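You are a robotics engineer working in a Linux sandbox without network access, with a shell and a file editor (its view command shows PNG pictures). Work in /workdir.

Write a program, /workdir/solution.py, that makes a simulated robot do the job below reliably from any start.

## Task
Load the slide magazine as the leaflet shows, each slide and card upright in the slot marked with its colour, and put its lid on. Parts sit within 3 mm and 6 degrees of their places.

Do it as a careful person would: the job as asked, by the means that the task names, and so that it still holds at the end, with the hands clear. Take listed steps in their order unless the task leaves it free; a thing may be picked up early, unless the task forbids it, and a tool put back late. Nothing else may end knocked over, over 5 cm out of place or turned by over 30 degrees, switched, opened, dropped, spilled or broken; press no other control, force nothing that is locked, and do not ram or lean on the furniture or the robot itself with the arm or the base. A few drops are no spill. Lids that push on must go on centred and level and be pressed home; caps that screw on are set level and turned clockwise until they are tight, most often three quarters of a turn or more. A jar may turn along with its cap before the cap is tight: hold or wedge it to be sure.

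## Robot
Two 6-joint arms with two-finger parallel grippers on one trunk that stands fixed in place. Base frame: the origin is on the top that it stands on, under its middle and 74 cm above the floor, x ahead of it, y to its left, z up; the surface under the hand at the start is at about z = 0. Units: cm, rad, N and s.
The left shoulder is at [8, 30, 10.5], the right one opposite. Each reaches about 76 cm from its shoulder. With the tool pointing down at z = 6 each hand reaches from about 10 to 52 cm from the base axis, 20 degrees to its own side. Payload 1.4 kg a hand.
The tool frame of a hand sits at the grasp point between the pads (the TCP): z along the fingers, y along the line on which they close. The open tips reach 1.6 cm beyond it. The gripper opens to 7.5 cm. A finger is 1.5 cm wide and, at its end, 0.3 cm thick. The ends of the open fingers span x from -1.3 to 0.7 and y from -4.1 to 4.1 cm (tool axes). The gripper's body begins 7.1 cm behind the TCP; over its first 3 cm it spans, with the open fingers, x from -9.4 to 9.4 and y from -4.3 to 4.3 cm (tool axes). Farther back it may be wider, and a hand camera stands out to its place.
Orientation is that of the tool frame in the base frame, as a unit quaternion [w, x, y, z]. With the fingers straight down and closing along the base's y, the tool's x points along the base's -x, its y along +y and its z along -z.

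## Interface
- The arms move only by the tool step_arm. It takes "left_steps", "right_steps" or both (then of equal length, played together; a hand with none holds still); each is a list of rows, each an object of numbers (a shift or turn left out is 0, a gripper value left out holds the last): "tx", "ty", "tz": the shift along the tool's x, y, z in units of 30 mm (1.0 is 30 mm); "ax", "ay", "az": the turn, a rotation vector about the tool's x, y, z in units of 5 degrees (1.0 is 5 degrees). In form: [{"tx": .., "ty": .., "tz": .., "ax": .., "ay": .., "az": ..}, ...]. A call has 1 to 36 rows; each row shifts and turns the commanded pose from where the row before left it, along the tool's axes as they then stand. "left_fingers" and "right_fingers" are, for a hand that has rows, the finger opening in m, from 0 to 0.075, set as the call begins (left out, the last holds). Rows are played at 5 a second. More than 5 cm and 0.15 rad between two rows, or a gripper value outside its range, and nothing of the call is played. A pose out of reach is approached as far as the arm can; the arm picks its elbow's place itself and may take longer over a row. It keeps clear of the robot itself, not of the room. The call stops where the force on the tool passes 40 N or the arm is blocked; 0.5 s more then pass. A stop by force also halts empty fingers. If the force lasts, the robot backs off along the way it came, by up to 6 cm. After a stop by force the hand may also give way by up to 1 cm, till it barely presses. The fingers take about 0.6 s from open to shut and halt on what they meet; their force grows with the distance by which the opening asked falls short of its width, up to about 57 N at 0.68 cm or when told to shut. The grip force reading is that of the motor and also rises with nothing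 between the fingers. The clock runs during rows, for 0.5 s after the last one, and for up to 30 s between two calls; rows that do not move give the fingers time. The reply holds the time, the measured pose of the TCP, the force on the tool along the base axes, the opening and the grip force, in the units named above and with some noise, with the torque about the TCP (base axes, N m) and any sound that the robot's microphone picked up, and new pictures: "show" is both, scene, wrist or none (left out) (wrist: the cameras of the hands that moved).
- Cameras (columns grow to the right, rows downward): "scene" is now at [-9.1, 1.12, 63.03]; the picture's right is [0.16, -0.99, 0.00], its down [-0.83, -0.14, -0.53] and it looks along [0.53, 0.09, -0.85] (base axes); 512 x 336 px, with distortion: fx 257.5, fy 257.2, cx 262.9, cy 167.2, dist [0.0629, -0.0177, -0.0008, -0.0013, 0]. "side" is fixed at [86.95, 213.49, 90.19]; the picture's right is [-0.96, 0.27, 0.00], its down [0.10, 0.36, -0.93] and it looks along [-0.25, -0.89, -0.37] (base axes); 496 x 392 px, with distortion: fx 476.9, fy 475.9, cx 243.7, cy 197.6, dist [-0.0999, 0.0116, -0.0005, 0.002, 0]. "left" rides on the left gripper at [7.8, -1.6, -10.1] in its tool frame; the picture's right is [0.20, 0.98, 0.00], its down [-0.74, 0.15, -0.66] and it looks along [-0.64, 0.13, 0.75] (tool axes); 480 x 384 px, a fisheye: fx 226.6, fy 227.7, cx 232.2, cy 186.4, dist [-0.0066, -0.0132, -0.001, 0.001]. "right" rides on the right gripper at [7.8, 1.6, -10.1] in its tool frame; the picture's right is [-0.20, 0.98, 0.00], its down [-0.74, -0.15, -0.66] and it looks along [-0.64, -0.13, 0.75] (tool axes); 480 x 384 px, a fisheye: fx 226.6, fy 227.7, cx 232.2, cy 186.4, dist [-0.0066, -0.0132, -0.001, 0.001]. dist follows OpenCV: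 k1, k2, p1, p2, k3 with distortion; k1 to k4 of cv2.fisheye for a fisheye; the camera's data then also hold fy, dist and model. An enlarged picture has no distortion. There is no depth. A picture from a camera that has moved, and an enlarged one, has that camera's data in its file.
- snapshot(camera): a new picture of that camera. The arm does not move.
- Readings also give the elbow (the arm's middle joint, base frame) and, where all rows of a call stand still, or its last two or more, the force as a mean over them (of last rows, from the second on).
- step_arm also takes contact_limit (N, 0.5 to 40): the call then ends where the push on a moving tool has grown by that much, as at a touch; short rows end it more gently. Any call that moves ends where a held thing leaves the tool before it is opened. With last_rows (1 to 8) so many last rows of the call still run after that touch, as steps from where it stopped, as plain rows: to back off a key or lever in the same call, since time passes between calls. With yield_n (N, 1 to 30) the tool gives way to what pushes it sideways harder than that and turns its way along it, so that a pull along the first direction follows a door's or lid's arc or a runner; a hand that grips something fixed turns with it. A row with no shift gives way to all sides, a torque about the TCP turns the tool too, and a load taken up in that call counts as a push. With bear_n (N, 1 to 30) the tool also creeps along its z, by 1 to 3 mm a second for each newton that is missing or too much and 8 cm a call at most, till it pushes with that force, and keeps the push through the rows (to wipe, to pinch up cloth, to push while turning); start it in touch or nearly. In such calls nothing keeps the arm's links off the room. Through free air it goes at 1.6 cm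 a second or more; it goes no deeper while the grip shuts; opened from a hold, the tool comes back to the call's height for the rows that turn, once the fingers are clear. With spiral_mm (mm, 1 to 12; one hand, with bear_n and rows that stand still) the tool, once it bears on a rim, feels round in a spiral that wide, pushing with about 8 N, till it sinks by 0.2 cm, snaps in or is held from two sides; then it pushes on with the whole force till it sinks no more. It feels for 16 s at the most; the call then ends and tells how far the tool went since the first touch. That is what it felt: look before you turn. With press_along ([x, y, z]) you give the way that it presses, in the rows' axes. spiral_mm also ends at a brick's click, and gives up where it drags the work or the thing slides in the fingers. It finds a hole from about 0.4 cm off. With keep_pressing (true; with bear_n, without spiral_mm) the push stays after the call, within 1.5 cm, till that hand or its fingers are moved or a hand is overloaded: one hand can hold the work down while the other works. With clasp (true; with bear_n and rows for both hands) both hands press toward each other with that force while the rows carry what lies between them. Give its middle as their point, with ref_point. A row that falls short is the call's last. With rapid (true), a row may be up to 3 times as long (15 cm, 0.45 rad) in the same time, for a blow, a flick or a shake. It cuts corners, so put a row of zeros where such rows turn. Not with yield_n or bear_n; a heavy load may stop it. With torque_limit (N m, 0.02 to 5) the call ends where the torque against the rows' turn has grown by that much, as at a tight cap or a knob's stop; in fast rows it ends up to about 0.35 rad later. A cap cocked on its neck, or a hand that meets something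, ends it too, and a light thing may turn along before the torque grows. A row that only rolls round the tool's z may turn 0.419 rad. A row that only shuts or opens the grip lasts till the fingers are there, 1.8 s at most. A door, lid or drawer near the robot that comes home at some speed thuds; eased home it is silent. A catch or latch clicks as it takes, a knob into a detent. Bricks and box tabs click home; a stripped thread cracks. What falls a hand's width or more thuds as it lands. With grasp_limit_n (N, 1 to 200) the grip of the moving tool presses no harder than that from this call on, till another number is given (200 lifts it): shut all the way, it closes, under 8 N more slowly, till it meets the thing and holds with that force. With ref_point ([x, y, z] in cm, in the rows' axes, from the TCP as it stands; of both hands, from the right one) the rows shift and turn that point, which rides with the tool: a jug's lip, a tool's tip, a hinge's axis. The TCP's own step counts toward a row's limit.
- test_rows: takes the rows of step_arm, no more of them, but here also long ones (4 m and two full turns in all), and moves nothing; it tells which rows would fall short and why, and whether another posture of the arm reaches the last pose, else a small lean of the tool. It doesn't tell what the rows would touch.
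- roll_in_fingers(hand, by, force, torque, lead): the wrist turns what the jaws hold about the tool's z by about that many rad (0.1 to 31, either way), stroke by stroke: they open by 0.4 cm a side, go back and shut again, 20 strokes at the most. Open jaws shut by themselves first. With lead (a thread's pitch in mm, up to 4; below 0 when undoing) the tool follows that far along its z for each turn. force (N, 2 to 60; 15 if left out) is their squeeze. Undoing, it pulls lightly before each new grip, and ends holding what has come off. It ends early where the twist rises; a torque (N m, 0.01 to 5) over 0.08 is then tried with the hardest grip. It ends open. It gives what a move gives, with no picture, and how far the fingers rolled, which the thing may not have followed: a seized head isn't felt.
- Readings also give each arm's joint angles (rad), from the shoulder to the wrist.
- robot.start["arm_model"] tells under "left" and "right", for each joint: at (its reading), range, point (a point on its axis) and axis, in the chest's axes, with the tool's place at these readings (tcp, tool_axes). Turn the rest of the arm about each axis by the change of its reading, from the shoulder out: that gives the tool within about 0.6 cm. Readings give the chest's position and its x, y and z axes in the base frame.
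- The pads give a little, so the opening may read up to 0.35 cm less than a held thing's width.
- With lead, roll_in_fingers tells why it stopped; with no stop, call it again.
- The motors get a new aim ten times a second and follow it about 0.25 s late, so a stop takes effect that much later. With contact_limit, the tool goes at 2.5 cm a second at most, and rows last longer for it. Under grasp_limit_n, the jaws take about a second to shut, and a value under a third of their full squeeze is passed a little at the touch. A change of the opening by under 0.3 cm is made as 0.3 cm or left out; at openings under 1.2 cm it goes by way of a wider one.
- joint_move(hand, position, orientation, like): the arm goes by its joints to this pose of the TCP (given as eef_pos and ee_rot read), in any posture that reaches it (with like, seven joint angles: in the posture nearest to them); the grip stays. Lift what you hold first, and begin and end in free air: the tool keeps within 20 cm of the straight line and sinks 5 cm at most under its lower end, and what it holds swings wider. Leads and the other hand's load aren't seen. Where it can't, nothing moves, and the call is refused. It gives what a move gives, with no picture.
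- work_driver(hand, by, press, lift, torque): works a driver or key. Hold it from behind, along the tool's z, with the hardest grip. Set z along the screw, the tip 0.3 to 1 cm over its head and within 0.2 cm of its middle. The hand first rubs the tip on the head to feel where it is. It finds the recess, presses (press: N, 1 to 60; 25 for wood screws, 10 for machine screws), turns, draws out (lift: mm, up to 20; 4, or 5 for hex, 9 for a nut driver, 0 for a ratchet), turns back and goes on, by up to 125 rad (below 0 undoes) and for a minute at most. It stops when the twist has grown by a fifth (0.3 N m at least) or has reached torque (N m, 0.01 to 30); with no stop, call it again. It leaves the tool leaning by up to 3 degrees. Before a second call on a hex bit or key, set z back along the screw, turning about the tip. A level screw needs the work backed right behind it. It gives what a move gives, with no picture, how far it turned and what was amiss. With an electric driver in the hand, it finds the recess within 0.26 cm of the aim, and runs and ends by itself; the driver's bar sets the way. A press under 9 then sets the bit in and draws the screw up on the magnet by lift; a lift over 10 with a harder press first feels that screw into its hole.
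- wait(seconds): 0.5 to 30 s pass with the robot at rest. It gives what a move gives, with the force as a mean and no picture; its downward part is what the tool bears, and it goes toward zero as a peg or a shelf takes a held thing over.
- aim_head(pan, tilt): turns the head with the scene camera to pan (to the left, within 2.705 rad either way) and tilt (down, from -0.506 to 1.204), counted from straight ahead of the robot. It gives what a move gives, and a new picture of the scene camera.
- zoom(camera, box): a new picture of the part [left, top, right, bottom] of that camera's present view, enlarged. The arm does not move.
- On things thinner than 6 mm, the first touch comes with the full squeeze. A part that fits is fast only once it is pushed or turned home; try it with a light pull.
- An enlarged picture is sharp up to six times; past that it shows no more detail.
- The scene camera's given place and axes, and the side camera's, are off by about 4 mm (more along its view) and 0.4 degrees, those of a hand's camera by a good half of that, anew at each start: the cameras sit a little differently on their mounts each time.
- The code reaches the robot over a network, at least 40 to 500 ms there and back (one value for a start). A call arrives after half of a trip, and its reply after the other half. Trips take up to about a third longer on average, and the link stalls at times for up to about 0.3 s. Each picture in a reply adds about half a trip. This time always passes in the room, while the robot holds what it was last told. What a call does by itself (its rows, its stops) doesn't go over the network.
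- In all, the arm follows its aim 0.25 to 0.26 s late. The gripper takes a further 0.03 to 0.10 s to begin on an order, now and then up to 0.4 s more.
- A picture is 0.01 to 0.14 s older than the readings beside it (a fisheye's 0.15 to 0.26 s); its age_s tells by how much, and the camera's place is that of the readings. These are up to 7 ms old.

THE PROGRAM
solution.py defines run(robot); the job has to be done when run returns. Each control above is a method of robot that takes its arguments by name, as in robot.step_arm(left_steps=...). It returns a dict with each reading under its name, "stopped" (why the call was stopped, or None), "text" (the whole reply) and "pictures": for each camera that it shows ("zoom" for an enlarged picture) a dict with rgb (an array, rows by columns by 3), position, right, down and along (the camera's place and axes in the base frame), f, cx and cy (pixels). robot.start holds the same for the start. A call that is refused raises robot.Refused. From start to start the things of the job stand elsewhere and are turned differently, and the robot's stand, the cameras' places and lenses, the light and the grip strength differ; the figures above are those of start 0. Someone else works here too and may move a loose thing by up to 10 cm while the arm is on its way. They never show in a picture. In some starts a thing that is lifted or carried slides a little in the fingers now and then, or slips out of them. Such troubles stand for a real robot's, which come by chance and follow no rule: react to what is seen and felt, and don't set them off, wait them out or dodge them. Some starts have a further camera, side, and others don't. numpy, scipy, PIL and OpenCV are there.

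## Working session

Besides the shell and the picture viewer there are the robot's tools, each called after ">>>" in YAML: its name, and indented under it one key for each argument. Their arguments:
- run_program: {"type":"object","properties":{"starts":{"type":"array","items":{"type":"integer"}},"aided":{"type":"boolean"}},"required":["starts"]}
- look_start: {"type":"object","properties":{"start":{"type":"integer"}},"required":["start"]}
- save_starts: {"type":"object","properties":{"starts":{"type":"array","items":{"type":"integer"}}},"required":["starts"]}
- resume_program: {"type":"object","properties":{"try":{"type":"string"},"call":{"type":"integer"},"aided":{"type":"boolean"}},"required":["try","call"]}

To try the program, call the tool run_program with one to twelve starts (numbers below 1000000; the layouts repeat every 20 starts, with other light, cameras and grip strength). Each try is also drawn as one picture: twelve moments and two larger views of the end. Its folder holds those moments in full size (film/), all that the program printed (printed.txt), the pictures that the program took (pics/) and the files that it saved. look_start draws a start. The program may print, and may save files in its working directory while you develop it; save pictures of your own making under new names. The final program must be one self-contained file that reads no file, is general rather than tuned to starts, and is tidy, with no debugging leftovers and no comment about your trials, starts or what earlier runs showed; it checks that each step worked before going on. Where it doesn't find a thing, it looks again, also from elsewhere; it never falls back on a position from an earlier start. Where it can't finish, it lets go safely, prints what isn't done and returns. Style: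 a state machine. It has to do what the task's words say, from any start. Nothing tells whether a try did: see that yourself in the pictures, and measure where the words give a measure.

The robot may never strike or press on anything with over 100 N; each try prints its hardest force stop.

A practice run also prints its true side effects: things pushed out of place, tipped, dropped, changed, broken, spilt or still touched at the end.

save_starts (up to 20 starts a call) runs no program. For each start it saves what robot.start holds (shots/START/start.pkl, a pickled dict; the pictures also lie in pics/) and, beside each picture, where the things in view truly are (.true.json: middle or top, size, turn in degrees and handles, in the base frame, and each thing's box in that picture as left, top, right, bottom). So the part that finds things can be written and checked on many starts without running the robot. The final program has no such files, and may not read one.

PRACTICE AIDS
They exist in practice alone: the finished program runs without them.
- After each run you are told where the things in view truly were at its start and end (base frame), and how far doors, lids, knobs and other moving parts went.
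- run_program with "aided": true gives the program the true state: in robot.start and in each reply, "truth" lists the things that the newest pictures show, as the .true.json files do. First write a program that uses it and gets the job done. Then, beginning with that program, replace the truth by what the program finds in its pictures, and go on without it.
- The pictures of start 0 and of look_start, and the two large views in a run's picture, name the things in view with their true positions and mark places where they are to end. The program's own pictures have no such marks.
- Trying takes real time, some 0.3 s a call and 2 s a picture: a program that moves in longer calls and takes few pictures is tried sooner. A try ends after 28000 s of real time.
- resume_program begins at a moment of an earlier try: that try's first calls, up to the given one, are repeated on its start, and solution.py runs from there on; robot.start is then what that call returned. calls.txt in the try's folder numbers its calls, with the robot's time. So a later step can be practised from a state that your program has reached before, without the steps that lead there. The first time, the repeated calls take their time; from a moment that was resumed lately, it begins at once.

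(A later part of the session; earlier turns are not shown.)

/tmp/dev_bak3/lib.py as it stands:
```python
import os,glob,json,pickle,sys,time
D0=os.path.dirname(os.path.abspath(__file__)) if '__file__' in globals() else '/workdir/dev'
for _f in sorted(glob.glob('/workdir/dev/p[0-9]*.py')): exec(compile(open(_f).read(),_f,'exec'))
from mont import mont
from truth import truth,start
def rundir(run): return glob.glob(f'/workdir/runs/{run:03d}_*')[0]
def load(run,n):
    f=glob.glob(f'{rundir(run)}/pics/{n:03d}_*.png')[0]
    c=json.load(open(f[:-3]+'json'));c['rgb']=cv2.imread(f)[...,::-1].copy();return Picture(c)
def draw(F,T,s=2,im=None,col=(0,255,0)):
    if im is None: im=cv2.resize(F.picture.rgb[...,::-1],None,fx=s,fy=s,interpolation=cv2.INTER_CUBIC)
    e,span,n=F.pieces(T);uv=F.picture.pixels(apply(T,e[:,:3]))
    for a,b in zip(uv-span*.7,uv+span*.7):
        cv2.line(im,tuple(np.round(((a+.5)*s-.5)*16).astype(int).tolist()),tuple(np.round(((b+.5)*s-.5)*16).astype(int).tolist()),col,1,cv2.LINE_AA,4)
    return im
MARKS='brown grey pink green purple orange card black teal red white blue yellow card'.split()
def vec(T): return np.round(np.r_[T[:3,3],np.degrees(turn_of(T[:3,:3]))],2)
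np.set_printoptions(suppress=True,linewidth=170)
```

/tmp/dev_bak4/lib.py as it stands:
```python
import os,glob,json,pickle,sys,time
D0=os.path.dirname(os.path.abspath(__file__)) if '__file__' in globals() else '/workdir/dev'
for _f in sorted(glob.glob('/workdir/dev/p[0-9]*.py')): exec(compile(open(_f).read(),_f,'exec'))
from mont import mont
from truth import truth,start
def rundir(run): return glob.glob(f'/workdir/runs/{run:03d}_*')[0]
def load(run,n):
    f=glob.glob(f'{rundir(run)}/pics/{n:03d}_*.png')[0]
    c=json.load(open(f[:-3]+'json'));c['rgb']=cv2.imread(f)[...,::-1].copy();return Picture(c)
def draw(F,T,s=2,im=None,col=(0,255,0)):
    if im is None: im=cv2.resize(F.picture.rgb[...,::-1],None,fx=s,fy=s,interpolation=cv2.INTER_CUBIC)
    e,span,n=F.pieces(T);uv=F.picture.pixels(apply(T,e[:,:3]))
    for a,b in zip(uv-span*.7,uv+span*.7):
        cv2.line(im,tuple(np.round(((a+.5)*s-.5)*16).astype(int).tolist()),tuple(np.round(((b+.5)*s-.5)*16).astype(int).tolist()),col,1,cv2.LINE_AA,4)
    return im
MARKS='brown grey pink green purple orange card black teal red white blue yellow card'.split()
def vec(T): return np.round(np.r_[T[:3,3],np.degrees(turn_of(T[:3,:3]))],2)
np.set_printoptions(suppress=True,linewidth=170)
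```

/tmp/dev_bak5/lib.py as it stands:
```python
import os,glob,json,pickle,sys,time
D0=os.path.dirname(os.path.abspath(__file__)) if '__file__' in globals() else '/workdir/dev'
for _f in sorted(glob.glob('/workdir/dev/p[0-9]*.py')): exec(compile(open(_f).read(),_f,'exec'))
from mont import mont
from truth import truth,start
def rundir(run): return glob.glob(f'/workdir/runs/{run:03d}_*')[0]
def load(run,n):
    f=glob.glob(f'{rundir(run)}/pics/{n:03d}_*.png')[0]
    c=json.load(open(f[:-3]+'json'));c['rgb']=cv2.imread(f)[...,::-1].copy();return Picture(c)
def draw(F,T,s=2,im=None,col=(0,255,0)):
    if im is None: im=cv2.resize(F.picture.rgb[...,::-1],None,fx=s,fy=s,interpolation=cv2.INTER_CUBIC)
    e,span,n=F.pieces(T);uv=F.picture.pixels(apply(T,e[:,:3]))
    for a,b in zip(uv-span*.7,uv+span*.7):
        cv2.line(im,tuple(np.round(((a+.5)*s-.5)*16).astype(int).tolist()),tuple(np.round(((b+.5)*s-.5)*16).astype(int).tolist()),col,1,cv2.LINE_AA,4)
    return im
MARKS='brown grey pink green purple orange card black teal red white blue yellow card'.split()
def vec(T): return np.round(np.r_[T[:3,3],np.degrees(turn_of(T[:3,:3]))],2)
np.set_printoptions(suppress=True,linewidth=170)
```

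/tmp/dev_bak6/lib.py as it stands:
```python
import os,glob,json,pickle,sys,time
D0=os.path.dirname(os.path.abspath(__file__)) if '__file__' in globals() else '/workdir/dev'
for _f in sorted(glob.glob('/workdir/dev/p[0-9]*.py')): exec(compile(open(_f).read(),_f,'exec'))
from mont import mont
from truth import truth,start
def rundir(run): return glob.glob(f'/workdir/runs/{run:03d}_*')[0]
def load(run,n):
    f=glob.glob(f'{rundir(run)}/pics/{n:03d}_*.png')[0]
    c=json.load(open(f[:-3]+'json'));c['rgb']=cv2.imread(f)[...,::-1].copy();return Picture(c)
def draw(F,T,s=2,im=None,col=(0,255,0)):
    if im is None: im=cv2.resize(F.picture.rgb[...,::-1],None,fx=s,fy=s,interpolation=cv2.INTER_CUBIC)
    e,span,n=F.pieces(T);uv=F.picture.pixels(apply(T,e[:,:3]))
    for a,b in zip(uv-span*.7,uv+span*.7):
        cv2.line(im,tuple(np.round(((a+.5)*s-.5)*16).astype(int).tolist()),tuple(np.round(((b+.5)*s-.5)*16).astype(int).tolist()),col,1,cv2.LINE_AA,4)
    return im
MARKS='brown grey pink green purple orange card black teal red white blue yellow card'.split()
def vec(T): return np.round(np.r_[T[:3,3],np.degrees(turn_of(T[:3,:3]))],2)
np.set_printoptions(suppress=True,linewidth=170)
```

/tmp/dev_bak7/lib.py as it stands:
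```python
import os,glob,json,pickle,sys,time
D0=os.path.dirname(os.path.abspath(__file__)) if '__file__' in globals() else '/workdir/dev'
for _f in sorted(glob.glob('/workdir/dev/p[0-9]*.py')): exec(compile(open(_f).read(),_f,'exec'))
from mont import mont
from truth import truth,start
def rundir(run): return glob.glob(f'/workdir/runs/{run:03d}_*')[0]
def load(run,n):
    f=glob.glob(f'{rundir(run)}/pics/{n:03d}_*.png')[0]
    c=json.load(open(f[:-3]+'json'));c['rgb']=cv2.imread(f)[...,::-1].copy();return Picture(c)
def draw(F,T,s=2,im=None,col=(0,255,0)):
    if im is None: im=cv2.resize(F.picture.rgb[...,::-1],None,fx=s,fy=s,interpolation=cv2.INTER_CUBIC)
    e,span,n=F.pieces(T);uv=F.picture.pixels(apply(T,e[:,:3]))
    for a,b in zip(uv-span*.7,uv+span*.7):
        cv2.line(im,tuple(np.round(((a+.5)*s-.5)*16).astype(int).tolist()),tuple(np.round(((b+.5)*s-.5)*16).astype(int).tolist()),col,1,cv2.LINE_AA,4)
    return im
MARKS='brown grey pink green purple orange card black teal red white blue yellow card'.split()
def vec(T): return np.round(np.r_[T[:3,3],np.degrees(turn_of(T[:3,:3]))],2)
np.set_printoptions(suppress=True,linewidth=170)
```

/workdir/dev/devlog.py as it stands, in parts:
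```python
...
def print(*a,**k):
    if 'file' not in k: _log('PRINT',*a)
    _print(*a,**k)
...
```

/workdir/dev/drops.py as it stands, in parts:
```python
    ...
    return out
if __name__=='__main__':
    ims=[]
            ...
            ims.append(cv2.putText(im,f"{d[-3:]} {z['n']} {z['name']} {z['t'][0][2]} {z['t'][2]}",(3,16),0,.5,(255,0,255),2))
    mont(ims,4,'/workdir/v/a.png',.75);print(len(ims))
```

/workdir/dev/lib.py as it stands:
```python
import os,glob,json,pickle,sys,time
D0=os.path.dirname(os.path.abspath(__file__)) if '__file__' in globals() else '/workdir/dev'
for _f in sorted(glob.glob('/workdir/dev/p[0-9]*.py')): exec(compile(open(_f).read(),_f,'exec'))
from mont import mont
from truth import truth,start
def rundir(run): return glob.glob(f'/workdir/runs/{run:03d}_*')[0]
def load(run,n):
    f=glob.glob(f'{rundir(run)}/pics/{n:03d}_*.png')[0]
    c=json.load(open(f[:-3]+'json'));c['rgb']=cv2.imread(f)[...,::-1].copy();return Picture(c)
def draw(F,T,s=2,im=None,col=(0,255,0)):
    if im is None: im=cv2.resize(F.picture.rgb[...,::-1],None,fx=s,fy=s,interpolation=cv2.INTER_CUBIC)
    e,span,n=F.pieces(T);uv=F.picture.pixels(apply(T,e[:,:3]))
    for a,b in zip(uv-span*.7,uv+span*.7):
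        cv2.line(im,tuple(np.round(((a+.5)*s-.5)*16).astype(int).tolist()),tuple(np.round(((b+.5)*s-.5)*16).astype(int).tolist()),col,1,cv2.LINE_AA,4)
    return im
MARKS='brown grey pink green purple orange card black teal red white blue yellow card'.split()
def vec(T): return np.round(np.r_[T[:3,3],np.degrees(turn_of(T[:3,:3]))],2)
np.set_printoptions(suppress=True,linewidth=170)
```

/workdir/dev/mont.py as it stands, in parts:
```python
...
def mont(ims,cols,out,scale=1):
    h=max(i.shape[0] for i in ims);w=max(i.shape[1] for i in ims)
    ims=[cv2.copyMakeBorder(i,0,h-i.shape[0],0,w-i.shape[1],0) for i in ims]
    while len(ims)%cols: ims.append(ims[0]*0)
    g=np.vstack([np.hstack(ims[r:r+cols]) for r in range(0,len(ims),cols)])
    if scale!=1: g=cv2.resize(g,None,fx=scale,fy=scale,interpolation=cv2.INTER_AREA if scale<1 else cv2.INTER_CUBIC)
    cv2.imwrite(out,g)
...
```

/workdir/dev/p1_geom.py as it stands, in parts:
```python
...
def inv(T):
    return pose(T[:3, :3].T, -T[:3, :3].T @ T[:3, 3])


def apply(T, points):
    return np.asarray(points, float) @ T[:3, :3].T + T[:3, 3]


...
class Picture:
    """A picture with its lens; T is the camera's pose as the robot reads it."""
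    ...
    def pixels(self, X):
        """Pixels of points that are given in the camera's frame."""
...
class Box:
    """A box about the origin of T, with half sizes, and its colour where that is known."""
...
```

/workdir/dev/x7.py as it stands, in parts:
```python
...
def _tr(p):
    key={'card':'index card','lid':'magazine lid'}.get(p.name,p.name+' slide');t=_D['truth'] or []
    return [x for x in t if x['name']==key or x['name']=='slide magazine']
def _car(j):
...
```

```bash
cd /workdir/dev; grep -B6 "STOPPED.*left the tool" ../runs/035_start617/log.txt | grep -E "^\[.*\] [A-Z]" | cut -c1-120; cat > dd.py <<'E'
"""the collected drops"""
from lib import *
def bx(l): return [Box(T,h) for T,h in l]
def loadd(f):
    z=pickle.load(open(f,'rb'));z['f']=f.split('/')[-3][9:]+':'+os.path.basename(f)[:4]
    for v in z['views']:
        p=Picture.__new__(Picture);p.__dict__.update(v['pic']);v['pic']=p;v['hide']=bx(v['hide'])
    z['ground']=bx(z['ground'])
    mg=[t for t in z['truth'] if t['name']=='slide magazine'];ts=[t for t in z['truth'] if t['name']!='slide magazine']
    ts.sort(key=lambda t:np.linalg.norm(np.array(t['centre'])[:2]-z['place'][:2]));z['t']=ts[0] if ts else None
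    return z
FILES=sorted(glob.glob('/workdir/runs/035*/drops/*.pkl'))
if __name__=='__main__':
    ims=[]
    for f in FILES:
        z=loadd(f);t=z['t']
        if len(sys.argv)==1: print(z['f'],z['name'],len(z['views']),t and (round(np.linalg.norm(np.array(t['centre'])[:2]-z['place'][:2])),t['centre'][2],t['tilt']),end=' | ')
        elif z['f'] in sys.argv:
            for v in z['views']:
                im=v['pic'].rgb[...,::-1].copy();uv=v['pic'].pixels(apply(inv(v['eye']),t['centre']));cv2.circle(im,tuple(int(x) for x in uv),50,(255,0,255),1)
                ims.append(cv2.putText(cv2.resize(im,(480,360)),z['f']+' '+z['name'],(3,16),0,.5,(255,0,255),2))
    if ims: mont(ims,5,'/workdir/v/a.png',.66)
E
python3 dd.py
```

```text
[118 297s] GRASP right green op=2.3
[121 306s] STOPPED step_arm stopped in row 8 (right hand): the held thing left the tool; the commanded pose is now the m
[437 1097s] GRASP right lid op=4.02 off=[-36.67  19.86   0.     0.01  -0.04  29.59]
[440 1104s] STOPPED step_arm stopped in row 8 (right hand): the held thing left the tool; the commanded pose is now the 
201:0056 brown 5 (2, 0.2, 90) | 201:0087 grey 5 (0, 1.6, 74) | 201:0118 pink 5 (1, 4.5, 0) | 201:0145 green 5 (8, 2.0, 90) | 201:0174 purple 5 (18, 2.5, 90) | 201:0205 orange 5 (3, 3.1, 108) | 201:0235 card 5 (4, 0.2, 90) | 201:0263 black 5 (19, 0.2, 90) | 201:0291 teal 5 (20, 2.5, 21) | 201:0321 red 5 (3, 0.2, 90) | 201:0349 white 5 (7, 0.3, 92) | 201:0377 blue 5 (7, 2.5, 90) | 201:0405 yellow 5 (16, 0.2, 90) | 201:0434 card 5 (1, 5.0, 0) | 201:0460 lid 5 (6, 3.6, 0) | 201:0494 lid 5 (6, 3.7, 90) | 302:0063 brown 5 (11, 0.2, 90) | 302:0092 grey 5 (11, 0.2, 90) | 302:0119 pink 4 (6, 0.2, 90) | 302:0142 green 1 (3, 1.9, 76) | 302:0172 purple 5 (9, 0.2, 90) | 302:0201 orange 5 (6, 1.7,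 89) | 302:0230 card 5 (7, 0.2, 90) | 302:0258 black 5 (6, 0.5, 90) | 302:0287 teal 5 (11, 2.1, 119) | 302:0317 red 5 (8, 0.5, 90) | 302:0345 white 5 (4, 3.7, 18) | 302:0374 blue 5 (3, 2.1, 62) | 302:0412 yellow 5 (1, 3.3, 0) | 302:0439 card 4 (6, 1.8, 90) | 302:0467 lid 5 (1, 3.6, 0) | 302:0503 lid 5 (8, 3.6, 0) | 302:0538 lid 5 (4, 3.6, 0) | 302:0574 lid 5 (0, 3.6, 0) | 302:0607 lid 5 (4, 3.3, 90) | 415:0055 brown 5 (4, 1.7, 74) | 415:0086 grey 5 (5, 0.2, 90) | 415:0113 pink 5 (8, 4.5, 0) | 415:0144 green 5 (6, 1.7, 74) | 415:0173 purple 5 (1, 4.5, 0) | 415:0202 orange 5 (10, 0.2, 90) | 415:0234 card 5 (1, 3.8, 0) | 415:0262 black 5 (6, 1.0, 77) | 415:0290 teal 5 (14, 0.2, 90) | 415:0321 red 5 (5, 0.5, 90) | 415:0350 white 5 (17, 2.9, 107) | 415:0382 blue 5 (1, 3.3, 0) | 415:0410 yellow 5 (3, 2.2, 90) | 415:0441 card 5 (0, 2.1, 73) | 415:0471 lid 5 (7, 4.1, 9) | 415:0506 lid 5 (11, 3.6, 90) | 415:0541 lid 5 (17, 3.9, 124) | 617:0055 brown 5 (2, 0.2, 90) | 617:0083 grey 5 (18, 1.2, 65) | 617:0113 pink 5 (3, 0.2, 90) | 617:0137 green 5 (4, 0.4, 91) | 617:0167 purple 5 (3, 1.1, 66) | 617:0197 orange 5 (15, 0.2, 90) | 617:0224 card 5 (3, 3.8, 4) | 617:0255 black 5 (13, 0.2, 90) | 617:0283 teal 5 (16, 0.2, 90) | 617:0312 red 5 (6, 1.5, 86) | 617:0343 white 5 (2, 0.2, 90) | 617:0371 blue 5 (2, 1.8, 70) | 617:0403 yellow 5 (4, 0.2, 90) | 617:0432 card 5 (3, 1.2, 111) | 617:0456 lid 5 (1, 3.6, 0) | 617:0490 lid 5 (0, 3.6, 0) | 617:0524 lid 5 (9, 3.3, 90) | 713:0056 brown 5 (5, 0.2, 90) | 713:0087 grey 5 (4, 2.0, 64) | 713:0118 pink 5 (8, 0.4, 95) | 713:0147 green 5 (2, 1.6, 74) | 713:0175 purple 5 (9, 0.2, 90) | 713:0209 orange 5 (3, 2.2, 90) | 713:0238 card 5 (4, 2.8, 90) | 713:0268 black 5 (12, 1.3, 99) | 713:0298 teal 5 (10, 0.6, 98) | 713:0326 red 5 (3, 0.2, 90) | 713:0354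 white 5 (5, 0.5, 99) | 713:0383 blue 5 (2, 1.3, 71) | 713:0412 yellow 5 (7, 0.2, 90) | 713:0440 card 5 (4, 1.6, 79) | 713:0468 lid 5 (8, 3.3, 90) | 
```

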